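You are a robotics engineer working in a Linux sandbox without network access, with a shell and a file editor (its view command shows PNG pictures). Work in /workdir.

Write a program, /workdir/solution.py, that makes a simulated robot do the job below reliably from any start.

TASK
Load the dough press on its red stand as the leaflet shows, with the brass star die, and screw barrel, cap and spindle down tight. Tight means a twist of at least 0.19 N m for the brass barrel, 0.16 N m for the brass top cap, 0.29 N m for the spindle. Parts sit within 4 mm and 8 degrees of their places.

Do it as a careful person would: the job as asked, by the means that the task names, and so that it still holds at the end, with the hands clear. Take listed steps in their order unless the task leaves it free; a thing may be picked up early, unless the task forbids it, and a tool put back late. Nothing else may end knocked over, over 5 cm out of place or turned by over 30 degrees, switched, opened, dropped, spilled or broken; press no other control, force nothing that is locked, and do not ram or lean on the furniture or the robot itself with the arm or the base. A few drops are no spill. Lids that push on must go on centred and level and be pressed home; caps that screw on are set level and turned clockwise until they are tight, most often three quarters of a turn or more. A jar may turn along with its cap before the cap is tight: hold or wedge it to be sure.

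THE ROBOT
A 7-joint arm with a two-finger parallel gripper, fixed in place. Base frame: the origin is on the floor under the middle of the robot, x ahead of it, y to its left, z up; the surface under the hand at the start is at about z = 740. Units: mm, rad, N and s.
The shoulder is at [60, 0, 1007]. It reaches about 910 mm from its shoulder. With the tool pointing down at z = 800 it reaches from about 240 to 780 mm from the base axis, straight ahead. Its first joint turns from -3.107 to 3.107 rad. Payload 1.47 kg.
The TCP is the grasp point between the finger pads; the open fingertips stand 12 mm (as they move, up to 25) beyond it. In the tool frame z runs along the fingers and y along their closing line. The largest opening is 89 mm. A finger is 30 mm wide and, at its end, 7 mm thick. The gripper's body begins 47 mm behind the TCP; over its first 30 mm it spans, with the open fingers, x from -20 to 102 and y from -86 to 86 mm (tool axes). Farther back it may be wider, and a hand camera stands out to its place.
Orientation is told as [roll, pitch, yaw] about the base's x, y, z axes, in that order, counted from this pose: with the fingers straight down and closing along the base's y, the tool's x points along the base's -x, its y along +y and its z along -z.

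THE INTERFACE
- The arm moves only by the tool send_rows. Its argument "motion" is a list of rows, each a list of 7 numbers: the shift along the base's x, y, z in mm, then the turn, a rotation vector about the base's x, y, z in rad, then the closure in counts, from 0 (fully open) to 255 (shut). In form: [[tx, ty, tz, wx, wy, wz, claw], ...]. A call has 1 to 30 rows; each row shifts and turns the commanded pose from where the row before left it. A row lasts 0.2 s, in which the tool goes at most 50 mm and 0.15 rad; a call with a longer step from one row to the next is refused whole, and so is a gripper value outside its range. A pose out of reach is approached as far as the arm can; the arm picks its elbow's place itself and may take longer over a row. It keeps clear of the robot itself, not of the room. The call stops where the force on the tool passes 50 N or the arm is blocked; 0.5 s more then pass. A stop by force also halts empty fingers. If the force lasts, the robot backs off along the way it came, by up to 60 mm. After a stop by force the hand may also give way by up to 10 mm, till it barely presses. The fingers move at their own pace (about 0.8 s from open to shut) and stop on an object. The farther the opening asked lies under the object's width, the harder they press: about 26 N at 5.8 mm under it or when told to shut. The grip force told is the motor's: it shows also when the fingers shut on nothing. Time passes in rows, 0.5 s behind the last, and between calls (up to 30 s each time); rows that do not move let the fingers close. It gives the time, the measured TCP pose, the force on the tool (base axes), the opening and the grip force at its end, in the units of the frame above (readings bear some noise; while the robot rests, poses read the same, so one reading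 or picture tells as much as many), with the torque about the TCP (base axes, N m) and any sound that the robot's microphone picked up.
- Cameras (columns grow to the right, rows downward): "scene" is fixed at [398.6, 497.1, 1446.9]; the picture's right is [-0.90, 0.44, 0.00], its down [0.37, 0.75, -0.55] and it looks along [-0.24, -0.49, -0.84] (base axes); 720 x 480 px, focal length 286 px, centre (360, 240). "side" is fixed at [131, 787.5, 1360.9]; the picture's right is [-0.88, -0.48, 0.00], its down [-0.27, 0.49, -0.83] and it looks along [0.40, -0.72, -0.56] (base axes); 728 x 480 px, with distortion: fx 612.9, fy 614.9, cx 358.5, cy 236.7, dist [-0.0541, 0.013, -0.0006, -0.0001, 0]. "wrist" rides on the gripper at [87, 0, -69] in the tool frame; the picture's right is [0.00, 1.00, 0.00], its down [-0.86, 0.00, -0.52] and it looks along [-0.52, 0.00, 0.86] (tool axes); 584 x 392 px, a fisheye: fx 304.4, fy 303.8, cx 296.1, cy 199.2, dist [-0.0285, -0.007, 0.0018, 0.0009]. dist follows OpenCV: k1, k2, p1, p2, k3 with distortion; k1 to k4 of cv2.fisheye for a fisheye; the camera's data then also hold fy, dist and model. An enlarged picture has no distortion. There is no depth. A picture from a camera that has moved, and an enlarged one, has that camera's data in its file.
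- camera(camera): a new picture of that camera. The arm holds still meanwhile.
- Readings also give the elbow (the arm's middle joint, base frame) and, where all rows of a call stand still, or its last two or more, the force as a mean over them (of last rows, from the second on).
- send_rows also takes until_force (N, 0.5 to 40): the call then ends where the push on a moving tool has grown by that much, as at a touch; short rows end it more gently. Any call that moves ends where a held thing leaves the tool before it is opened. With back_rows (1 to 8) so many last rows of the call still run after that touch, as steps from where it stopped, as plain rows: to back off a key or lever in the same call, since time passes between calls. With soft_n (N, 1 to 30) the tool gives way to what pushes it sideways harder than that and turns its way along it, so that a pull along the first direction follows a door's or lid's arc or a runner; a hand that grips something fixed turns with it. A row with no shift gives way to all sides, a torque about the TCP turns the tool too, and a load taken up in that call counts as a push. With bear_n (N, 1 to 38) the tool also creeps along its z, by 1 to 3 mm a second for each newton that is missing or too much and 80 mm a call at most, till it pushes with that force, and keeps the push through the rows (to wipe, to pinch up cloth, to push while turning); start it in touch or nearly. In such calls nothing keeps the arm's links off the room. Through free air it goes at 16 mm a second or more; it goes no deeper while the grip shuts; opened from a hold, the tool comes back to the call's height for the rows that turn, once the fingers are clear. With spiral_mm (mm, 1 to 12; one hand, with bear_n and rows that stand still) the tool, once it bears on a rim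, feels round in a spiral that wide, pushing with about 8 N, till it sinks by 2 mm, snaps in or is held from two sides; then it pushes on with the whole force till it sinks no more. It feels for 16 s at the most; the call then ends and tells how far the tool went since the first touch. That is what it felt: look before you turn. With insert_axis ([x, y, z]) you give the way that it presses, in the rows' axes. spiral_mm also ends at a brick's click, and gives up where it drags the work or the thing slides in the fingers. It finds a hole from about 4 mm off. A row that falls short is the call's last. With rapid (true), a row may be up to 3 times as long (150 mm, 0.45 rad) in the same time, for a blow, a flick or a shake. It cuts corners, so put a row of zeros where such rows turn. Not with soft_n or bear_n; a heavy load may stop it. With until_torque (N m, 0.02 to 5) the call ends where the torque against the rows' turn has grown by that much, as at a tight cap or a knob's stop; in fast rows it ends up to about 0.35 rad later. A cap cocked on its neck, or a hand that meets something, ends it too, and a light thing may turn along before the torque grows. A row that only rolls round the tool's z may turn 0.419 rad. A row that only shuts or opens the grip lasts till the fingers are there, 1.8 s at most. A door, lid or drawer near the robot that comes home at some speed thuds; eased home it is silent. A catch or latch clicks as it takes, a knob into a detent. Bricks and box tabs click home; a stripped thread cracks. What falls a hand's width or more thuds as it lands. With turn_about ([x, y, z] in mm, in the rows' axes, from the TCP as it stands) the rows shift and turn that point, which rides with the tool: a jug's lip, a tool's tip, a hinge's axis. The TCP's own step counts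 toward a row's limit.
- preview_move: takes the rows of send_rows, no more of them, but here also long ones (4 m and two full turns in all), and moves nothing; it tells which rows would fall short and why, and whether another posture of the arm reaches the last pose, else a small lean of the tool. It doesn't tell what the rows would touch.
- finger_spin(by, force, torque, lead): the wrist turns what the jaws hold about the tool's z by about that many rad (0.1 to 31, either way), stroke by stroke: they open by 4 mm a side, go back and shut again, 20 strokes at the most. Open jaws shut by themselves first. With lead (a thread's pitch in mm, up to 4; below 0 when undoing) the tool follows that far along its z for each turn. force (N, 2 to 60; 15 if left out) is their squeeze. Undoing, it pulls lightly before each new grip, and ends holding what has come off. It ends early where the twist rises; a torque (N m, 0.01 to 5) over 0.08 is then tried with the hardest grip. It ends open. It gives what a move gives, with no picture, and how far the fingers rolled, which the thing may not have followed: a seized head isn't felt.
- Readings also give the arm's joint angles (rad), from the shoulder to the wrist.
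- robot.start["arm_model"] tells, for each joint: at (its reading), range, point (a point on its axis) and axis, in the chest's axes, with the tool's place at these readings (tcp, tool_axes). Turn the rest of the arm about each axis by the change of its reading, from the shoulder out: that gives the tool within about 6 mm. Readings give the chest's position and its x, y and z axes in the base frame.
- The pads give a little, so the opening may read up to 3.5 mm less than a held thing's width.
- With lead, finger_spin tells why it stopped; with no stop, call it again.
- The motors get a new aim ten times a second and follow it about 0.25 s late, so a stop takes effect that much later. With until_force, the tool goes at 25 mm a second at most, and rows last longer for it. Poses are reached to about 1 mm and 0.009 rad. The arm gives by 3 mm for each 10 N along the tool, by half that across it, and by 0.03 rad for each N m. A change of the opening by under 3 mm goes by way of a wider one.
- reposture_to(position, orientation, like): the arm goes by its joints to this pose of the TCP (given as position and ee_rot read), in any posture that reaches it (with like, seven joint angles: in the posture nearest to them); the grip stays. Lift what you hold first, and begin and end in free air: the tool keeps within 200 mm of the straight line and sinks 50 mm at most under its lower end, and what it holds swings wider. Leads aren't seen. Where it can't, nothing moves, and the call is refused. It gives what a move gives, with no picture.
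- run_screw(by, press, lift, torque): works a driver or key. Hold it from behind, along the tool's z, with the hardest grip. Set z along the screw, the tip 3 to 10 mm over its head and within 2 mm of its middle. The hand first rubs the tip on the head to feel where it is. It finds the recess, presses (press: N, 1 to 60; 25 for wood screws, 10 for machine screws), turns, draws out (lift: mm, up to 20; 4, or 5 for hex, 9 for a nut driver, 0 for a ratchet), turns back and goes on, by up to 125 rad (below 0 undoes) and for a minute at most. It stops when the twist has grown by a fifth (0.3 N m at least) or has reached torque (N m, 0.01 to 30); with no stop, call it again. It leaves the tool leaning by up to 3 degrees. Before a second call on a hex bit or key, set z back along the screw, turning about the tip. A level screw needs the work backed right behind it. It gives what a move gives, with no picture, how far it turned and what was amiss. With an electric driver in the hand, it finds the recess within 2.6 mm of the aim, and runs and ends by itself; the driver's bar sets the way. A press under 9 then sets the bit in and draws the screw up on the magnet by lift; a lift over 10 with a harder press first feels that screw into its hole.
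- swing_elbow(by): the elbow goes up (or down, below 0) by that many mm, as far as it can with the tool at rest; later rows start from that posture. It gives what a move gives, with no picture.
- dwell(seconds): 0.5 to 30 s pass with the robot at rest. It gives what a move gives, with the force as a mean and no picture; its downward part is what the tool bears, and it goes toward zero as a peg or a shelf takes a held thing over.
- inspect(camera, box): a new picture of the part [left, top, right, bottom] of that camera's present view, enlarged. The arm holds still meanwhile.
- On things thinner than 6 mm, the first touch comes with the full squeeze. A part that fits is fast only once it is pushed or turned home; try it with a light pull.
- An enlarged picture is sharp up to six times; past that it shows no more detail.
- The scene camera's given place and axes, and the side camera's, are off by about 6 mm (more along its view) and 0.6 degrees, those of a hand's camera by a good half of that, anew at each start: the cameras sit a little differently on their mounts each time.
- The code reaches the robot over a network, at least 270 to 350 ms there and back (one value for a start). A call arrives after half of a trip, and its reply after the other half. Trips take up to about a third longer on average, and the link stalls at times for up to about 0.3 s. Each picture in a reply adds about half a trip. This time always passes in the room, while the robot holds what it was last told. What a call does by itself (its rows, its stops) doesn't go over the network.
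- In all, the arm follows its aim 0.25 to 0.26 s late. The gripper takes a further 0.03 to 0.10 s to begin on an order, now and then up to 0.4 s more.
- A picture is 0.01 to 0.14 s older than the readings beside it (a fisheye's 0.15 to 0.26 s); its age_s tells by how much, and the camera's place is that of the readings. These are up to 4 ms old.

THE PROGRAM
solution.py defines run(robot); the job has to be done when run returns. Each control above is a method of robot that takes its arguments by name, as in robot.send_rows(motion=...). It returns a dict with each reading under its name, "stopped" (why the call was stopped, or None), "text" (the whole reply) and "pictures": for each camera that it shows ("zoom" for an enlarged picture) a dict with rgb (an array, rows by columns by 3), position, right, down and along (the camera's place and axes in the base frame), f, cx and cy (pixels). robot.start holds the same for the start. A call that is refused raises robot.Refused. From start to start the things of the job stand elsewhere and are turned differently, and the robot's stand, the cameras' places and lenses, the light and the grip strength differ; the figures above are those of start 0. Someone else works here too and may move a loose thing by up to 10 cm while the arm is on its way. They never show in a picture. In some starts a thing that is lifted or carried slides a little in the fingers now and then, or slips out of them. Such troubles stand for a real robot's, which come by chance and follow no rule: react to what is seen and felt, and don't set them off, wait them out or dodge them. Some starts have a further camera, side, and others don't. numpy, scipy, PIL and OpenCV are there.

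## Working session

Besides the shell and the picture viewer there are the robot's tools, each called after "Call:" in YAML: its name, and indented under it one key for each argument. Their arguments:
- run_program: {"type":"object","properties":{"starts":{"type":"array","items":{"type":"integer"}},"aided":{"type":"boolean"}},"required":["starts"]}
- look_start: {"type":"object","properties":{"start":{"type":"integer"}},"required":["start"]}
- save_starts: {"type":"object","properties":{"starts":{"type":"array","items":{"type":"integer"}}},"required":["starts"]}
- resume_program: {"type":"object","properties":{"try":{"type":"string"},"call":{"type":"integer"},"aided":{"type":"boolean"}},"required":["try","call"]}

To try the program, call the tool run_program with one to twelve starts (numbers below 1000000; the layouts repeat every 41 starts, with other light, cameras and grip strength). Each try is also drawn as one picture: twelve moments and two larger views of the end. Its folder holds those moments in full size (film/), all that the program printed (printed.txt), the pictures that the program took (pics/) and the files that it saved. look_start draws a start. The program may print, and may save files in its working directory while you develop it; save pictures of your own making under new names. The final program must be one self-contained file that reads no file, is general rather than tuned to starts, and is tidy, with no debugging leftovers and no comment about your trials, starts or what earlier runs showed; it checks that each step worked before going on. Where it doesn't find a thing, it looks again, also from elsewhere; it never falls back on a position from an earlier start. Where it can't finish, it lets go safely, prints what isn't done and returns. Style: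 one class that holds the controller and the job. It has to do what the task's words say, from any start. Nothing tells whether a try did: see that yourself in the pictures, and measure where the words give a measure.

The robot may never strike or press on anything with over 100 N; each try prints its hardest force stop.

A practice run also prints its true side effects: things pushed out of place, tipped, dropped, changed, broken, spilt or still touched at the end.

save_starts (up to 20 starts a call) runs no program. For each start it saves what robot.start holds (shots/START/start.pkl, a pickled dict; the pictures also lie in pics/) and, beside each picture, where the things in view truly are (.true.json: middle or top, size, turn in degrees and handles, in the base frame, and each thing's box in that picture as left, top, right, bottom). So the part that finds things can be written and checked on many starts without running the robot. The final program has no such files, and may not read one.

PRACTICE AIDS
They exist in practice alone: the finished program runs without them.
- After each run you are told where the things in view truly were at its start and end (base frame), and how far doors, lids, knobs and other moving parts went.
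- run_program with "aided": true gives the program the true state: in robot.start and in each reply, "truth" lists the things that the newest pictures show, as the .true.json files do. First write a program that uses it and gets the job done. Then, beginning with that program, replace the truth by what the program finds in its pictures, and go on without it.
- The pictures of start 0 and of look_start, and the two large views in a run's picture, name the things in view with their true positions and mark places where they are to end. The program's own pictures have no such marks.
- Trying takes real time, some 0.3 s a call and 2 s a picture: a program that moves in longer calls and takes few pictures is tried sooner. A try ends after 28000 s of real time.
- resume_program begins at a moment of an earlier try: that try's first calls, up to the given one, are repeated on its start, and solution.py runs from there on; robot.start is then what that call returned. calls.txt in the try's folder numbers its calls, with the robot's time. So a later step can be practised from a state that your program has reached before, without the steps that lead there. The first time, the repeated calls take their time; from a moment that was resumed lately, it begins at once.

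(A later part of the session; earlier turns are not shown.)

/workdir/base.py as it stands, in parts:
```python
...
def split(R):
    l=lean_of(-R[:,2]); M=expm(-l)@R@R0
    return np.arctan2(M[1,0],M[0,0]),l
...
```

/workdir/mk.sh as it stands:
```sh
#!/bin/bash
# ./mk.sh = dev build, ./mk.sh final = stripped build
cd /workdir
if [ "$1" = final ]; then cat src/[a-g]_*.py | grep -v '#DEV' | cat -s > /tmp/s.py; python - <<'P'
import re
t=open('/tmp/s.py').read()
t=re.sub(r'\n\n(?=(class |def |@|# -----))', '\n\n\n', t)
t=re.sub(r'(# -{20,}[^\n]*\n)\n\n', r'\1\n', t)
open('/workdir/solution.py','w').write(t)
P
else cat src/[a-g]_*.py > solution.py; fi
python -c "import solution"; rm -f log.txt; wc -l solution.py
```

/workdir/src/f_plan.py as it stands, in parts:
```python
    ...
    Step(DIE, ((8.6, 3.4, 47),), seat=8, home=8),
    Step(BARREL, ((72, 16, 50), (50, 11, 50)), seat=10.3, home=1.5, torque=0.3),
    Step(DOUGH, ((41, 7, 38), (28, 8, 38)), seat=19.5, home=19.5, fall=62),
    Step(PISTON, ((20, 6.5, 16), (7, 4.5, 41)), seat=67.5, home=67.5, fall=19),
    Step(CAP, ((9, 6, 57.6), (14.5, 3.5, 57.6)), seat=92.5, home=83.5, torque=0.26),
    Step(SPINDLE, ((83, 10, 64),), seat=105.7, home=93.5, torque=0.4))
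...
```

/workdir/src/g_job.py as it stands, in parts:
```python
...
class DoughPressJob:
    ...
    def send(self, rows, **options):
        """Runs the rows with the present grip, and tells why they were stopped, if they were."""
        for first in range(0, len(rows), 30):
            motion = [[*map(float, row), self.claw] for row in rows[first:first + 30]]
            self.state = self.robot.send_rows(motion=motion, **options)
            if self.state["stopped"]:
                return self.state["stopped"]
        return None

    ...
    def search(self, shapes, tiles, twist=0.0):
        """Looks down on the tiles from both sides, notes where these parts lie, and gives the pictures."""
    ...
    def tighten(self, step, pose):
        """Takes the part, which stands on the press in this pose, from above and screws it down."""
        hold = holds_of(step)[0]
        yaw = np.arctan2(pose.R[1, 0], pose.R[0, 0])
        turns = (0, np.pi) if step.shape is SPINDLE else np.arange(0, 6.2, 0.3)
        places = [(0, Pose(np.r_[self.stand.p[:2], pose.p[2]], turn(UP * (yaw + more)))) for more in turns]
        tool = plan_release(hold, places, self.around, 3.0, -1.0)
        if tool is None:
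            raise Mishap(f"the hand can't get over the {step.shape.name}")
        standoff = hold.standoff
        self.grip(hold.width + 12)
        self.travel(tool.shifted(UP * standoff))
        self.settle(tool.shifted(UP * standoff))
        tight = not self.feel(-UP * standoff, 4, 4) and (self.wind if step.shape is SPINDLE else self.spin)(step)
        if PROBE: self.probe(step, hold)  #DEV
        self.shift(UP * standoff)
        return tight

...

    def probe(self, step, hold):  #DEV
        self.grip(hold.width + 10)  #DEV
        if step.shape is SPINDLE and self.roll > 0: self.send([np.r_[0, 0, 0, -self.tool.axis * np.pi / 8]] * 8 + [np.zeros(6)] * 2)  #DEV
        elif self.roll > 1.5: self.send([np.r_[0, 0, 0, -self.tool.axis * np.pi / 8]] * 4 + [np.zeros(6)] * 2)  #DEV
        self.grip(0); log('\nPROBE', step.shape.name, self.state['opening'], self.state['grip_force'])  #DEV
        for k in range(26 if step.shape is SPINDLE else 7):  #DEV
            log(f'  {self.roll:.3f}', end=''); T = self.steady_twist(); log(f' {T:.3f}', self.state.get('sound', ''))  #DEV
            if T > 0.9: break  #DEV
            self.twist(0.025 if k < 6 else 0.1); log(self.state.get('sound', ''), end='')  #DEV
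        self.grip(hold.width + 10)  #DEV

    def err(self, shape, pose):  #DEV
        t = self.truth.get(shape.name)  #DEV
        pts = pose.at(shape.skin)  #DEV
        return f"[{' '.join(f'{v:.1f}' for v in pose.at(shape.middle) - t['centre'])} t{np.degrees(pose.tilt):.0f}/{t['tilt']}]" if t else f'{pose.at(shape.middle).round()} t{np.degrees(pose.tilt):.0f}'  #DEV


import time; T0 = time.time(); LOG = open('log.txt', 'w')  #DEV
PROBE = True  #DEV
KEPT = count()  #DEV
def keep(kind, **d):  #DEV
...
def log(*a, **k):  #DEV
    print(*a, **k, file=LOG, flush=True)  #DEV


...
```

Call:
run_program:
  starts: [2,4]
  aided: true

```text
start 2: the program ran to its end; ended at 1146 s after 568 calls; force stops 0; side effects: none; picture: runs/026_start2/film.png
truly, at the start (base frame, mm): brass star die middle [656.0, 13.0, 746.0], turned 22.0 degrees; dough roll middle [360.0, -264.0, 764.0], turned 154.0 degrees; white piston middle [745.0, -210.0, 753.0], turned -55.0 degrees; brass barrel middle [867.0, -129.0, 792.0], turned -161.0 degrees; brass top cap middle [546.0, -91.0, 752.0], turned -113.0 degrees; spindle middle [581.0, -372.0, 796.0], turned -128.0 degrees
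truly, at the end (base frame, mm): brass star die middle [630.0, -176.0, 816.0], turned 21.0 degrees; dough roll middle [628.0, -175.0, 846.0], turned -163.0 degrees; white piston middle [629.0, -177.0, 883.0], turned -63.0 degrees; brass barrel middle [629.0, -177.0, 851.0], turned -167.0 degrees; brass top cap middle [629.0, -177.0, 899.0], turned -126.0 degrees; spindle middle [629.0, -177.0, 942.0], turned -1.0 degrees; press leaflet middle [775.0, -421.0, 873.0], turned -133.0 degrees; die board middle [763.0, -78.0, 745.0], turned -135.0 degrees; spindle board middle [546.0, -344.0, 765.0], turned -128.0 degrees; steel ribbon die middle [758.0, -13.0, 755.0], turned -135.0 degrees
Trying again: the dough roll isn't where it was.
The press is loaded and screwed tight.

start 4: the program ran to its end; ended at 1194 s after 566 calls; force stops 1, the hardest at 50 N; side effects: none; picture: runs/026_start4/film.png
truly, at the start (base frame, mm): brass star die middle [666.0, 157.0, 746.0], turned 31.0 degrees; dough roll middle [375.0, -117.0, 764.0], turned 94.0 degrees; white piston middle [678.0, -241.0, 759.0], turned -25.0 degrees; brass barrel middle [493.0, 223.0, 797.0], turned 102.0 degrees; brass top cap middle [536.0, -128.0, 762.0], turned 178.0 degrees; spindle middle [590.0, -55.0, 796.0], turned -90.0 degrees; spindle board middle [545.0, -55.0, 765.0], turned -90.0 degrees; steel saucer middle [612.0, -241.0, 746.0], turned 68.0 degrees
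truly, at the end (base frame, mm): brass star die middle [519.0, 120.0, 816.0], turned 20.0 degrees; dough roll middle [521.0, 121.0, 846.0], turned 125.0 degrees; white piston middle [520.0, 120.0, 883.0], turned 71.0 degrees; brass barrel middle [520.0, 120.0, 851.0], turned 38.0 degrees; brass top cap middle [520.0, 120.0, 899.0], turned -148.0 degrees; spindle middle [520.0, 120.0, 942.0], turned 5.0 degrees; spindle board middle [545.0, -55.0, 765.0], turned -90.0 degrees; die board middle [463.0, 280.0, 745.0], turned -81.0 degrees; steel ribbon die middle [407.0, 314.0, 755.0], turned -81.0 degrees; press leaflet middle [833.0, -62.0, 873.0], turned -96.0 degrees
Trying again: the white piston isn't where it was.
The press is loaded and screwed tight.
```

```bash
cd /workdir; for s in 2 4; do echo "=== $s"; grep -v "^examine\|^pregrasp\|^gripped\|^grasp" runs/026_start$s/log.txt | sed 's/steady \[[^]]*\] 0/ 0/' | cut -c1-420; echo; done
```

```text
=== 2
neck [ 629.09 -177.4   803.06] 0.9986860156059265 [-0.72  0.    2.81  0.    0.   -0.01]
held tied 1.00 1.9 level 0.96 -> [ 0.37  0.94 -0.77] 0.0 [-0.4 -0.4 1.7 t0/0]
set on short 0.9 [0.37 0.34 8.91] True [0.2, -1.1, 0.3] 46.8
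on press brass star die [ 0.67  0.9  -0.46] tilt 0.8 sup 0.98 col 0.95 [-0.2 -0.5 0.6 t1/0]
LOADED brass star die 158.9 cpu 32 wall 130
held tied 0.99 0.3 level 0.99 -> [ 0.29  0.26 -0.71] 0.0 [-1.4 -0.4 1.2 t0/0]
set on short 1.7 [-0.16  0.29 12.04] True [0.0, 0.2, -3.1] 48.5
on press brass barrel [ 0.2  -0.06  8.98] tilt 0.1 sup 0.98 col 0.87 [0.3 -0.5 0.5 t0/0]
spin 19.46 the twist at the wrist rose to the torque asked for 

PROBE brass barrel 48.9 22.2
  0.286  0.062 
  0.293  0.216 
  0.321  0.250 
  0.351  0.212 
  0.375  0.282 
  0.394  0.184 
  0.424  0.156 
on press brass barrel [ 0.07 -0.11  0.02] tilt 0.1 sup 0.99 col 0.84 [0.2 -0.5 0.6 t0/0]
LOADED brass barrel 369.7 cpu 37 wall 297
MISHAP the dough roll isn't where it was 386.6
held tied 0.96 0.4 level 0.97 -> [-0.65  0.55  0.37] 0.0 [-0.7 -0.0 1.1 t0/0]
set on short 1.7 [ 0.45 -0.17 64.46] False [0.1, -0.5, -0.2] 37.3
on press dough roll [-0.86  1.49 -1.31] tilt 1.8 sup 0.89 col 0.35 [0.2 -0.9 -0.7 t2/0]
LOADED dough roll 471.1 cpu 42 wall 364
held tied 0.89 1.7 level 0.76 -> [-0.31 -0.05 -1.07] 1.7 [-0.6 -0.1 1.9 t2/1]
set on short -0.1 [ 0.23 -0.21 81.01] False [-0.6, 0.0, -1.7] 15.6
on press white piston [-0.14  0.6  -1.31] tilt 1.8 sup 0.97 col 1.00 [-0.1 0.2 -0.7 t2/0]
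LOADED white piston 523.1 cpu 45 wall 401
held tied 0.95 0.3 level 0.94 -> [ 0.33  0.42 -0.54] 0.0 [-0.5 -0.8 1.2 t0/1]
set on short 0.6 [-0.11 -0.08 93.09] True [1.1, 0.4, -0.8] 58.0
on press brass top cap [ 0.14 -0.12  9.04] tilt 0.1 sup 0.96 col 0.97 [0.2 -0.5 1.1 t0/0]
spin 18.413 the twist at the wrist rose to the torque asked for 

PROBE brass top cap 57.5 21.9
  1.042  0.004 
  1.059  0.268 
  1.082  0.276 
  1.107  0.236 
  1.127  0.270 
  1.150  0.258 
  1.169  0.488 
on press brass top cap [ 0.13  0.12 -0.04] tilt 0.2 sup 0.96 col 0.96 [0.2 -0.3 1.0 t0/0]
LOADED brass top cap 722.0 cpu 48 wall 568
held tied 0.94 0.2 level 0.91 -> [-0.28 -0.26  3.64] 0.0 [-0.3 -0.2 1.0 t0/0]
held tied 0.92 0.3 level 0.90 -> [-0.13  0.25  0.3 ] 0.0 [-0.0 -0.4 1.6 t0/0]
set on short -0.1 [  0.49  -0.05 105.6 ] True [0.3, -1.3, 0.6] 63.9
thread 4.5 rise 0.0 [0.88, 2.23, -4.35] [  0.67   0.75 103.51]
on press spindle [-0.   -0.11  9.49] tilt 0.5 sup 0.83 col 0.68 [0.1 -0.5 1.1 t0/0]
  0.74:0.11   0.78:0.16   0.83:0.18   0.88:0.14   0.93:0.18   0.97:0.23   1.02:0.17   1.07:0.22   1.11:0.27   1.16:0.26   1.21:0.29   1.26:0.30   1.31:0.29   1.35:0.36   1.40:0.32   1.45:0.34   1.49:0.42  steady [0.37, 0.37, 0.39, 0.37, 0.34]  1.54:0.41  steady [0.39, 0.39, 0.39, 0.38, 0.37]  1.59:0.40   1.63:0.47  steady [0.43, 0.43, 0.39, 0.4, 0.43]
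PROBE spindle 64.4 21.1
  -1.379 steady [0.03, -0.03, -0.01, -0.02, -0.05] -0.016 
  -1.372  0.484 
  -1.351  0.528 
  -1.321  0.578 
  -1.302  0.536 
  -1.274  0.526 
  -1.248  0.464 
  -1.147  0.318 
  -1.047  0.166 
  -0.942 steady [-0.06, -0.05, -0.05, -0.07, -0.07] -0.060 
  -0.840 steady [-0.22, -0.28, -0.17, -0.19, -0.19] -0.210 
  -0.747 steady [-0.08, -0.07, -0.12, -0.05, -0.03] -0.070 
  -0.668 steady [-0.01, -0.02, 0.0, 0.02, -0.01] -0.004 
  -0.576  0.014 
  -0.480  0.016 
  -0.382 steady [-0.01, 0.0, -0.02, -0.02, 0.01] -0.008 
  -0.284 steady [-0.01, 0.0, -0.01, 0.01, -0.02] -0.006 
  -0.188  0.014 
  -0.091  0.016 
  0.007  0.008 
  0.105 steady [0.01, -0.01, -0.02, 0.0, -0.02] -0.008 
  0.201  0.000 
  0.293  0.012 
  0.391  0.002 
  0.485 steady [0.01, -0.01, -0.03, 0.02, -0.02] -0.006 
  0.585  0.006 
on press spindle [0.08 0.14 0.05] tilt 0.3 sup 0.86 col 0.62 [0.2 -0.3 0.6 t0/0]
LOADED spindle 1143.5 cpu 53 wall 959

=== 4
neck [519.66 119.78 803.06] 0.9862510561943054 [ 1.16  0.4   3.06  0.    0.   -0.  ]
held tied 0.94 0.9 level 0.94 -> [-0.76 -0.3  -0.37] 0.0 [-0.2 -0.6 1.2 t0/0]
set on short 0.2 [ 0.22 -0.25  8.16] True [0.0, -0.5, 0.6] 46.9
on press brass star die [-0.26  0.05  0.3 ] tilt 1.2 sup 0.98 col 0.97 [0.4 -0.2 1.4 t1/0]
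LOADED brass star die 166.1 cpu 35 wall 139
held tied 0.81 0.3 slid 0.81 0.3 0.6 level 0.79 -> [ 0.63  0.33 -0.58] 0.1 [0.6 0.1 1.5 t0/0]
set on short 2.6 [ 0.83  0.13 12.9 ] True [0.3, 3.1, -7.0] 49.4
spiral short 2.8 [ 0.43 -0.84 13.1 ] None
on press brass barrel [ 0.32 -0.18  9.23] tilt 0.2 sup 0.97 col 0.83 [-0.0 -0.4 0.8 t0/0]
spin 19.548 None 
spin 0.017 the twist at the wrist rose to the torque asked for 

PROBE brass barrel 48.5 28.0
  -0.312 steady [-0.3, -0.21, -0.25, 0.04, -0.2] -0.184 
  -0.302  0.094 
  -0.281  0.272 
  -0.257  0.200 
  -0.232  0.198 
  -0.204  0.268 
  -0.182  0.308 
on press brass barrel [ 0.5  -0.09 -0.04] tilt 0.2 sup 0.97 col 0.80 [0.2 -0.3 0.5 t0/0]
LOADED brass barrel 405.9 cpu 40 wall 329
held tied 0.91 0.9 level 0.86 -> [-0.85  0.29  0.27] 0.9 [-0.9 0.1 0.3 t1/0]
set on short -1.7 [-0.12 -0.25 61.77] False [-0.1, 1.6, -0.1] 37.5
on press dough roll [ 1.34  0.82 -1.76] tilt 2.0 sup 0.79 col 0.39 [0.0 -0.4 -1.2 t2/0]
LOADED dough roll 464.1 cpu 42 wall 366
MISHAP the white piston isn't where it was 486.7
held tied 0.93 3.5 -> [-0.31  0.35 -0.11] 3.5 [-0.2 0.6 0.9 t4/1]
set on short 0.2 [-0.57  0.04 83.76] False [2.6, 1.8, 0.9] 16.2
on press white piston [ 0.12 -0.06 -0.94] tilt 1.8 sup 0.99 col 0.99 [-0.2 -0.3 -0.4 t2/0]
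LOADED white piston 569.0 cpu 48 wall 437
held tied 0.92 1.0 level 0.91 -> [-0.23  0.26 -0.22] 0.3 [-0.0 0.3 1.2 t1/1]
set on short 0.7 [ 0.17 -0.05 93.16] True [0.3, 0.0, -0.7] 57.3
on press brass top cap [0.34 0.1  9.09] tilt 0.2 sup 0.96 col 0.97 [0.0 -0.1 1.2 t0/0]
spin 18.692 the twist at the wrist rose to the torque asked for 

PROBE brass top cap 57.9 27.5
  1.054  0.000 
  1.070  0.258 
  1.089  0.256 
  1.117  0.246 
  1.140  0.256 
  1.162  0.300 
  1.182  0.456 
on press brass top cap [0.47 0.29 0.17] tilt 0.1 sup 0.94 col 0.95 [0.1 0.1 1.2 t0/0]
LOADED brass top cap 770.3 cpu 51 wall 598
held tied 0.91 0.4 level 0.90 -> [ 0.18 -0.1  -0.36] 0.0 [0.1 0.0 1.6 t0/0]
set on short 0.3 [  0.37   0.57 105.97] True [1.1, 2.5, -0.7] 63.7
thread 4.5 rise 0.0 [8.33, 4.25, -5.17] [  0.16   0.35 103.76]
on press spindle [ 0.39 -0.04  9.65] tilt 0.1 sup 0.83 col 0.65 [0.1 -0.3 1.2 t0/0]
  0.81:0.14   0.85:0.14   0.90:0.12   0.95:0.16   1.00:0.21   1.05:0.20   1.10:0.19   1.15:0.26   1.20:0.27   1.25:0.29   1.29:0.33   1.35:0.32   1.39:0.34   1.45:0.36   1.49:0.35   1.54:0.41  steady [0.41, 0.36, 0.34, 0.41, 0.39]  1.59:0.41  steady [0.41, 0.38, 0.36, 0.38, 0.38]  1.64:0.43  steady [0.41, 0.41, 0.37, 0.39, 0.4]
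PROBE spindle 64.3 27.8
  -1.482 steady [0.01, -0.02, -0.05, -0.07, -0.01] -0.028 
  -1.477  0.402 
  -1.456  0.396 
  -1.424  0.424 
  -1.401  0.412 
  -1.379  0.454 
  -1.361  0.562 
  -1.264  0.604 
  -1.154  0.436 
  -1.051  0.136 
  -0.932 steady [0.02, -0.01, -0.03, -0.01, 0.0] -0.006 
  -0.874 steady [-0.01, -0.02, 0.01, -0.02, 0.02] -0.004 
  -0.778 steady [-0.02, 0.0, -0.02, 0.0, -0.03] -0.014 
  -0.679  0.018 
  -0.579  0.016 
  -0.482  0.000 
  -0.375 steady [-0.02, -0.02, -0.01, 0.01, 0.0] -0.008 
  -0.276  0.002 
  -0.175  0.006 
  -0.073  0.006 
  0.024  0.036 
  0.122 steady [-0.02, -0.02, 0.0, 0.02, -0.03] -0.010 
  0.227 steady [-0.01, 0.02, -0.04, -0.03, -0.03] -0.018 
  0.325 steady [0.0, -0.02, -0.02, -0.03, 0.0] -0.014 
  0.431 steady [-0.03, -0.03, 0.01, 0.0, 0.01] -0.008 
  0.531  0.006 
on press spindle [ 0.37  0.79 -0.18] tilt 1.1 sup 0.85 col 0.53 [0.0 0.6 0.4 t1/0]
LOADED spindle 1191.7 cpu 56 wall 950
```

```bash
cd /workdir && grep -B2 -A4 "MISHAP" runs/026_start4/log.txt runs/026_start2/log.txt -h | cut -c1-200; cat runs/026_start4/printed.txt | head; python - <<'EOF'
p='/workdir/src/g_job.py'; t=open(p).read()
a=t.index("    def probe(self"); b=t.index("    def err(self")
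t=t[:a]+t[b:]
t=t.replace("        if PROBE: self.probe(step, hold)  #DEV\n","").replace("PROBE = True  #DEV\n","")
t=t.replace('''            if self.state["stopped"]:
                return''','''            if self.state.get('sound'): log('SOUND', self.state['sound'], self.state['t'])  #DEV
            if self.state["stopped"] and not options: log('STOP', self.state['stopped'], self.state['t'], self.state['position'], self.state['wrist_force'])  #DEV
            if self.state["stopped"]:
                return''')
open(p,'w').write(t)
p='/workdir/src/f_plan.py'; t=open(p).read()
t=t.replace("home=1.5, torque=0.3)","home=1.5, torque=0.35)").replace("home=83.5, torque=0.26)","home=83.5, torque=0.32)").replace("seat=10.3,","seat=11.2,")
open(p,'w').write(t)
EOF
./mk.sh
cat > lg.sh <<'EOF'
#!/bin/bash
# condensed log of a run
for d in /workdir/runs/$1_start*; do echo "=== $d"; python - $d/log.txt <<'P'
import sys,re
t=open(sys.argv[1]).read()
t=re.sub(r' steady \[[^]]*\]',lambda m:' S%.2f'%(sum(eval(m.group(0)[8:]))/5),t)
for l in t.splitlines():
    if 'on press spindle' in l and ':' in l:
        v=re.findall(r'(-?\d\.\d\d):(-?\d\.\d\d)|S(\d\.\d\d)',l); print('  wind',v[0][0],' '.join(b[2:] or 'S'+c for a,b,c in v)); l=l[l.index('on press'):]
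    if l.startswith('examine'):
        s=float(re.search(r'sup (\S+)',l).group(1)); e=re.findall(r'\[([^]]*)\]',l)[-1].split()
        try:
            if s>0.7 and max(abs(float(x)) for x in e[:3])<1.6: continue
        except: pass
    if l.startswith('pregrasp'):
        e=re.findall(r'\[([^]]*)\]',l)[-1].split()
        try:
            if max(abs(float(x)) for x in e[:3])<1.6 and float(l.split()[-1])>.7: continue
        except: pass
    if l.startswith('gripped') : continue
    if l.startswith('grasp'):
        w=l.split()
        if float(w[2])<1 and float(w[4])<.4 and w[8]=='None': continue
    if l.startswith('held'):
        e=re.findall(r'\[([^]]*)\]',l); 
        try:
            if max(abs(float(x)) for x in e[-1].split()[:3])<1.6 and max(abs(float(x)) for x in e[0].split())<2 and float(l.split()[2])>.75: continue
        except: pass
    if l.startswith('set on') and abs(float(l.split()[3]))<1.8: continue
    if l.startswith('on press') and float(re.search(r'sup (\S+)',l).group(1))>.8 and float(re.search(r'tilt (\S+)',l).group(1))<2.5: continue
    if l.startswith('spin') and 'torque asked' in l: l=l.split(' the')[0]
    if l.startswith('LOADED'):
        if 'spindle' not in l: continue
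    print(l[:190])
P
done
EOF
chmod +x lg.sh
```

```text
grasp hold 1.25 lean 0.09 open 30 via None crowd 1.0 risk 0.00 [618.62   1.2    2.41]
pregrasp [-19.8 64.8 -22.4 t22/0] 0.10 [-27.2 59.5 6.9 t22/0] 0.89
MISHAP the white piston isn't where it was 486.7
examine white piston [-27.2 59.6 6.9 t22/0] [-39.7 47.3 19.4 t93/0] sup 0.25 col 0.40
examine white piston [0.8 -0.4 0.4 t2/0] [0.3 -0.3 0.5 t0/0] sup 0.87 col 1.00
grasp hold 0.00 lean 0.00 open 30 via None crowd 0.0 risk 0.00 [636.03   1.2    2.29]
pregrasp [0.9 -0.1 0.3 t0/0] 0.90 [0.4 -0.2 0.7 t0/0] 0.90
--
grasp hold 0.00 lean 0.00 open 52 via None crowd 0.0 risk 0.00 [326.54   0.56  -0.04]
pregrasp [19.4 63.5 2.5 t0/0] 0.00 [18.3 65.5 0.8 t0/0] 0.82
MISHAP the dough roll isn't where it was 386.6
examine dough roll [18.3 65.5 0.8 t0/0] [-1.2 50.5 13.3 t18/0] sup 0.05 col 0.00
examine dough roll [-0.1 -0.7 2.1 t0/0] [-0.1 -0.3 1.1 t0/0] sup 0.91 col 1.00
grasp hold 0.00 lean 0.00 open 52 via None crowd 0.0 risk 0.00 [360.43   0.6    0.01]
pregrasp [-0.8 0.1 0.1 t0/0] 0.97 [-0.2 -0.3 1.0 t0/0] 0.91
Trying again: the white piston isn't where it was.
The press is loaded and screwed tight.
1541 solution.py
```

Call:
run_program:
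  starts: [7,9,10,13,19,20,24,26]
  aided: true

```text
start 7: the program ran to its end; ended at 900 s after 310 calls; force stops 0; side effects: none; picture: runs/027_start7/film.png
truly, at the start (base frame, mm): brass star die middle [588.0, 280.0, 752.0], turned -92.0 degrees; dough roll middle [650.0, -12.0, 764.0], turned -40.0 degrees; white piston middle [381.0, 151.0, 753.0], turned -134.0 degrees; brass barrel middle [653.0, 469.0, 793.0], turned 83.0 degrees; brass top cap middle [397.0, -20.0, 752.0], turned 63.0 degrees; spindle middle [595.0, 144.0, 796.0], turned -92.0 degrees
truly, at the end (base frame, mm): brass star die middle [520.0, 320.0, 816.0], turned -75.0 degrees; dough roll middle [519.0, 319.0, 846.0], turned 18.0 degrees; white piston middle [519.0, 320.0, 883.0], turned -124.0 degrees; brass barrel middle [520.0, 320.0, 851.0], turned 99.0 degrees; brass top cap middle [381.0, 259.0, 752.0], turned -146.0 degrees; spindle middle [596.0, 144.0, 796.0], turned -92.0 degrees; spindle board middle [551.0, 146.0, 765.0], turned -92.0 degrees; steel saucer middle [515.0, -25.0, 746.0], turned 90.0 degrees; die board middle [544.0, 485.0, 745.0], turned -90.0 degrees; steel ribbon die middle [495.0, 527.0, 755.0], turned -90.0 degrees; press leaflet middle [805.0, 134.0, 873.0], turned -95.0 degrees
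Trying again: the brass top cap didn't come up.
Trying again: the brass top cap slipped out.
Trying again: the arm didn't get there (stopped in row 11: the arm was blocked (forearm on something outside); the commanded pose is now the measured one).
Trying again: the arm didn't get there (stopped in row 9: the arm was blocked (forearm on something outside); the commanded pose is now the measured one).
Trying again: the arm didn't get there (stopped in row 24: the arm was blocked (forearm on something outside); the commanded pose is now the measured one).
Trying again: the arm didn't get there (stopped in row 22: the arm was blocked (forearm on something outside); the commanded pose is now the measured one).
Trying again: the arm didn't get there (stopped in row 23: the arm was blocked (forearm on something outside); the commanded pose is now the measured one).
Trying again: the arm didn't get there (stopped in row 22: the arm was blocked (forearm on something outside); the commanded pose is now the measured one).
Trying again: the arm didn't get there (stopped in row 23: the arm was blocked (forearm on something outside); the commanded pose is now the measured one).
Trying again: the arm didn't get there (stopped in row 22: the arm was blocked (forearm on something outside); the commanded pose is now the measured one).
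Trying again: the arm didn't get there (stopped in row 23: the arm was blocked (forearm on something outside); the commanded pose is now the measured one).
Stopped, as the brass top cap couldn't be loaded. Not done: brass top cap, spindle.

start 9: the program ran to its end; ended at 885 s after 324 calls; force stops 0; side effects: none; picture: runs/027_start9/film.png
truly, at the start (base frame, mm): brass star die middle [648.0, 368.0, 746.0], turned -3.0 degrees; dough roll middle [679.0, 24.0, 764.0], turned -4.0 degrees; white piston middle [685.0, 291.0, 753.0], turned 143.0 degrees; brass barrel middle [696.0, 487.0, 787.0], turned 22.0 degrees; brass top cap middle [298.0, 107.0, 752.0], turned 18.0 degrees; spindle middle [597.0, 137.0, 796.0], turned -93.0 degrees; spindle board middle [552.0, 140.0, 765.0], turned -93.0 degrees; die board middle [545.0, 485.0, 745.0], turned -90.0 degrees; steel ribbon die middle [495.0, 527.0, 755.0], turned -90.0 degrees
truly, at the end (base frame, mm): brass star die middle [520.0, 321.0, 816.0], turned 5.0 degrees; dough roll middle [520.0, 319.0, 846.0], turned 31.0 degrees; white piston middle [520.0, 320.0, 883.0], turned 148.0 degrees; brass barrel middle [520.0, 320.0, 851.0], turned -22.0 degrees; brass top cap middle [520.0, 320.0, 899.0], turned 17.0 degrees; spindle middle [520.0, 320.0, 942.0], turned 24.0 degrees; die board middle [545.0, 485.0, 745.0], turned -90.0 degrees; spindle board middle [552.0, 140.0, 765.0], turned -93.0 degrees; steel ribbon die middle [495.0, 527.0, 755.0], turned -90.0 degrees; press leaflet middle [860.0, 209.0, 873.0], turned -91.0 degrees
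Trying again: the dough roll isn't where it was.
The press is loaded and screwed tight.

start 10: the program ran to its end; ended at 944 s after 326 calls; force stops 0; side effects: none; picture: runs/027_start10/film.png
truly, at the start (base frame, mm): brass star die middle [595.0, 305.0, 751.0], turned 137.0 degrees; dough roll middle [615.0, -98.0, 764.0], turned -85.0 degrees; white piston middle [522.0, 50.0, 763.0], turned 53.0 degrees; brass barrel middle [700.0, 417.0, 787.0], turned -103.0 degrees; brass top cap middle [655.0, 206.0, 752.0], turned -133.0 degrees; spindle middle [582.0, 52.0, 796.0], turned -90.0 degrees; steel ribbon die middle [489.0, 429.0, 755.0], turned -86.0 degrees; die board middle [542.0, 391.0, 745.0], turned -86.0 degrees; spindle board middle [537.0, 52.0, 765.0], turned -90.0 degrees
truly, at the end (base frame, mm): brass star die middle [520.0, 220.0, 816.0], turned -178.0 degrees; dough roll middle [519.0, 218.0, 846.0], turned -12.0 degrees; white piston middle [520.0, 219.0, 883.0], turned -91.0 degrees; brass barrel middle [520.0, 220.0, 851.0], turned -102.0 degrees; brass top cap middle [520.0, 220.0, 899.0], turned -118.0 degrees; spindle middle [520.0, 220.0, 942.0], turned -9.0 degrees; spindle board middle [537.0, 50.0, 765.0], turned -90.0 degrees; die board middle [542.0, 391.0, 745.0], turned -86.0 degrees; steel ribbon die middle [489.0, 429.0, 755.0], turned -86.0 degrees; press leaflet middle [850.0, 121.0, 873.0], turned -96.0 degrees
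Trying again: the white piston isn't where it was.
The press is loaded and screwed tight.

start 13: the program ran to its end; ended at 908 s after 324 calls; force stops 0; side effects: none; picture: runs/027_start13/film.png
truly, at the start (base frame, mm): brass star die middle [587.0, 477.0, 756.0], turned -56.0 degrees; dough roll middle [306.0, 16.0, 764.0], turned -13.0 degrees; white piston middle [600.0, -96.0, 753.0], turned -15.0 degrees; brass barrel middle [616.0, 570.0, 792.0], turned 173.0 degrees; brass top cap middle [600.0, 348.0, 757.0], turned 136.0 degrees; spindle middle [504.0, 138.0, 796.0], turned -115.0 degrees; spindle board middle [463.0, 157.0, 765.0], turned -115.0 degrees; steel saucer middle [515.0, -25.0, 746.0], turned 90.0 degrees
truly, at the end (base frame, mm): brass star die middle [520.0, 319.0, 816.0], turned -68.0 degrees; dough roll middle [519.0, 320.0, 846.0], turned 22.0 degrees; white piston middle [520.0, 319.0, 883.0], turned 19.0 degrees; brass barrel middle [520.0, 320.0, 851.0], turned 135.0 degrees; brass top cap middle [520.0, 320.0, 899.0], turned 103.0 degrees; spindle middle [520.0, 320.0, 942.0], turned 20.0 degrees; spindle board middle [462.0, 157.0, 765.0], turned -115.0 degrees; die board middle [514.0, 499.0, 745.0], turned -100.0 degrees; steel ribbon die middle [471.0, 549.0, 755.0], turned -100.0 degrees
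Trying again: the dough roll isn't where it was.
The press is loaded and screwed tight.

start 19: the program ran to its end; ended at 889 s after 309 calls; force stops 0; side effects: none; picture: runs/027_start19/film.png
truly, at the start (base frame, mm): brass star die middle [534.0, -489.0, 753.0], turned -151.0 degrees; dough roll middle [211.0, -435.0, 764.0], turned 148.0 degrees; white piston middle [228.0, -684.0, 763.0], turned 99.0 degrees; brass barrel middle [299.0, -371.0, 787.0], turned 178.0 degrees; brass top cap middle [424.0, -569.0, 757.0], turned -174.0 degrees; spindle middle [341.0, -716.0, 796.0], turned -133.0 degrees
truly, at the end (base frame, mm): brass star die middle [381.0, -495.0, 816.0], turned -133.0 degrees; dough roll middle [382.0, -495.0, 846.0], turned 166.0 degrees; white piston middle [382.0, -495.0, 883.0], turned 92.0 degrees; brass barrel middle [382.0, -495.0, 851.0], turned 144.0 degrees; brass top cap middle [382.0, -495.0, 899.0], turned -169.0 degrees; spindle middle [382.0, -495.0, 942.0], turned -67.0 degrees; spindle board middle [308.0, -685.0, 765.0], turned -133.0 degrees; die board middle [547.0, -388.0, 745.0], turned -133.0 degrees; steel ribbon die middle [539.0, -323.0, 755.0], turned -133.0 degrees; press leaflet middle [577.0, -778.0, 873.0], turned -141.0 degrees
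Trying again: the white piston isn't where it was.
The press is loaded and screwed tight.

start 20: the program ran to its end; ended at 828 s after 295 calls; force stops 0; side effects: none; picture: runs/027_start20/film.png
truly, at the start (base frame, mm): brass star die middle [352.0, 231.0, 746.0], turned -82.0 degrees; dough roll middle [552.0, -218.0, 764.0], turned -20.0 degrees; white piston middle [432.0, 30.0, 753.0], turned -116.0 degrees; brass barrel middle [666.0, 223.0, 787.0], turned 15.0 degrees; brass top cap middle [354.0, 148.0, 752.0], turned -142.0 degrees; spindle middle [623.0, 31.0, 796.0], turned -98.0 degrees; steel ribbon die middle [495.0, 427.0, 755.0], turned -90.0 degrees; die board middle [545.0, 385.0, 745.0], turned -90.0 degrees; spindle board middle [579.0, 38.0, 765.0], turned -98.0 degrees
truly, at the end (base frame, mm): brass star die middle [519.0, 220.0, 816.0], turned -72.0 degrees; dough roll middle [520.0, 220.0, 846.0], turned 59.0 degrees; white piston middle [520.0, 219.0, 883.0], turned -134.0 degrees; brass barrel middle [520.0, 220.0, 851.0], turned 7.0 degrees; brass top cap middle [520.0, 220.0, 899.0], turned -112.0 degrees; spindle middle [520.0, 220.0, 942.0], turned 20.0 degrees; die board middle [545.0, 385.0, 745.0], turned -90.0 degrees; spindle board middle [579.0, 38.0, 765.0], turned -98.0 degrees; steel ribbon die middle [495.0, 427.0, 755.0], turned -90.0 degrees; press leaflet middle [845.0, 97.0, 873.0], turned -94.0 degrees
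The press is loaded and screwed tight.

start 24: the program ran to its end; ended at 630 s after 182 calls; force stops 0; side effects: none; picture: runs/027_start24/film.png
truly, at the start (base frame, mm): brass star die middle [346.0, 338.0, 746.0], turned 96.0 degrees; dough roll middle [795.0, 292.0, 764.0], turned -139.0 degrees; white piston middle [512.0, 446.0, 763.0], turned -93.0 degrees; brass barrel middle [677.0, 391.0, 787.0], turned -156.0 degrees; brass top cap middle [547.0, 29.0, 752.0], turned 121.0 degrees; spindle middle [731.0, 237.0, 796.0], turned -42.0 degrees; orange laddu middle [318.0, 516.0, 763.0], turned -131.0 degrees; orange laddu middle [267.0, 568.0, 763.0], turned -178.0 degrees; steel ribbon die middle [440.0, 487.0, 755.0], turned -54.0 degrees; cup of fried rings middle [370.0, 568.0, 760.0], turned 10.0 degrees; orange laddu middle [215.0, 619.0, 763.0], turned 135.0 degrees; cup of fried rings middle [318.0, 619.0, 760.0], turned -37.0 degrees; square steel tray middle [318.0, 619.0, 746.0], turned -45.0 degrees; orange laddu middle [267.0, 671.0, 763.0], turned -84.0 degrees; die board middle [505.0, 483.0, 745.0], turned -54.0 degrees; cup of fried coils middle [421.0, 619.0, 760.0], turned 151.0 degrees
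truly, at the end (base frame, mm): brass star die middle [565.0, 311.0, 816.0], turned 79.0 degrees; dough roll middle [649.0, 340.0, 759.0], turned -132.0 degrees; white piston middle [512.0, 446.0, 763.0], turned -93.0 degrees; brass barrel middle [566.0, 311.0, 851.0], turned 173.0 degrees; brass top cap middle [547.0, 29.0, 752.0], turned 121.0 degrees; spindle middle [731.0, 237.0, 796.0], turned -42.0 degrees; press leaflet middle [780.0, 514.0, 873.0], turned -42.0 degrees; die board middle [505.0, 483.0, 745.0], turned -54.0 degrees; spindle board middle [701.0, 204.0, 765.0], turned -42.0 degrees; steel ribbon die middle [440.0, 487.0, 755.0], turned -54.0 degrees; cup of fried rings middle [370.0, 568.0, 760.0], turned 10.0 degrees; cup of fried coils middle [421.0, 619.0, 760.0], turned 151.0 degrees; orange laddu middle [318.0, 516.0, 763.0], turned -131.0 degrees; steel saucer middle [806.0, 64.0, 746.0], turned 135.0 degrees
Trying again: the dough roll slipped out.
Trying again: the fingers can't get at the dough roll.
Trying again: the fingers can't get at the dough roll.
Trying again: the fingers can't get at the dough roll.
Trying again: the fingers can't get at the dough roll.
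Trying again: the fingers can't get at the dough roll.
Trying again: the fingers can't get at the dough roll.
Trying again: the fingers can't get at the dough roll.
Trying again: the fingers can't get at the dough roll.
Trying again: the fingers can't get at the dough roll.
Trying again: the fingers can't get at the dough roll.
Trying again: the fingers can't get at the dough roll.
Stopped, as the dough roll couldn't be loaded. Not done: dough roll, white piston, brass top cap, spindle.

start 26: the program ran to its end; ended at 925 s after 387 calls; force stops 0; side effects: none; picture: runs/027_start26/film.png
truly, at the start (base frame, mm): brass star die middle [329.0, 435.0, 756.0], turned 0.0 degrees; dough roll middle [807.0, 357.0, 764.0], turned 17.0 degrees; white piston middle [664.0, 41.0, 753.0], turned -114.0 degrees; brass barrel middle [603.0, 512.0, 787.0], turned -72.0 degrees; brass top cap middle [443.0, 350.0, 752.0], turned 15.0 degrees; spindle middle [668.0, 378.0, 796.0], turned -45.0 degrees; steel ribbon die middle [276.0, 535.0, 755.0], turned -52.0 degrees; die board middle [342.0, 532.0, 745.0], turned -52.0 degrees; orange laddu middle [247.0, 658.0, 763.0], turned -131.0 degrees; cup of fried rings middle [299.0, 709.0, 760.0], turned 10.0 degrees; spindle board middle [636.0, 346.0, 765.0], turned -45.0 degrees; orange laddu middle [196.0, 709.0, 763.0], turned -178.0 degrees
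truly, at the end (base frame, mm): brass star die middle [496.0, 453.0, 816.0], turned -17.0 degrees; dough roll middle [807.0, 357.0, 764.0], turned 17.0 degrees; white piston middle [664.0, 41.0, 753.0], turned -114.0 degrees; brass barrel middle [495.0, 453.0, 860.0], turned -73.0 degrees; brass top cap middle [443.0, 350.0, 752.0], turned 15.0 degrees; spindle middle [668.0, 378.0, 796.0], turned -45.0 degrees; die board middle [342.0, 532.0, 745.0], turned -52.0 degrees; spindle board middle [636.0, 346.0, 765.0], turned -45.0 degrees; steel ribbon die middle [276.0, 535.0, 755.0], turned -52.0 degrees; press leaflet middle [762.0, 661.0, 873.0], turned -39.0 degrees; orange laddu middle [247.0, 658.0, 763.0], turned -131.0 degrees; cup of fried rings middle [299.0, 709.0, 760.0], turned 10.0 degrees; cup of fried coils middle [351.0, 761.0, 760.0], turned 151.0 degrees; steel saucer middle [735.0, 205.0, 746.0], turned 135.0 degrees
Trying again: the brass barrel didn't come up.
Trying again: the brass barrel didn't come up.
Trying again: the brass barrel didn't come up.
Trying again: the brass barrel didn't come up.
Trying again: the brass barrel didn't come up.
Trying again: the brass barrel didn't come up.
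Trying again: the brass barrel didn't come up.
Trying again: the brass barrel didn't come up.
Trying again: the brass barrel didn't come up.
Trying again: the brass barrel didn't come up.
Trying again: the brass barrel didn't come up.
Stopped, as the brass barrel couldn't be loaded. Not done: brass barrel, dough roll, white piston, brass top cap, spindle.
```

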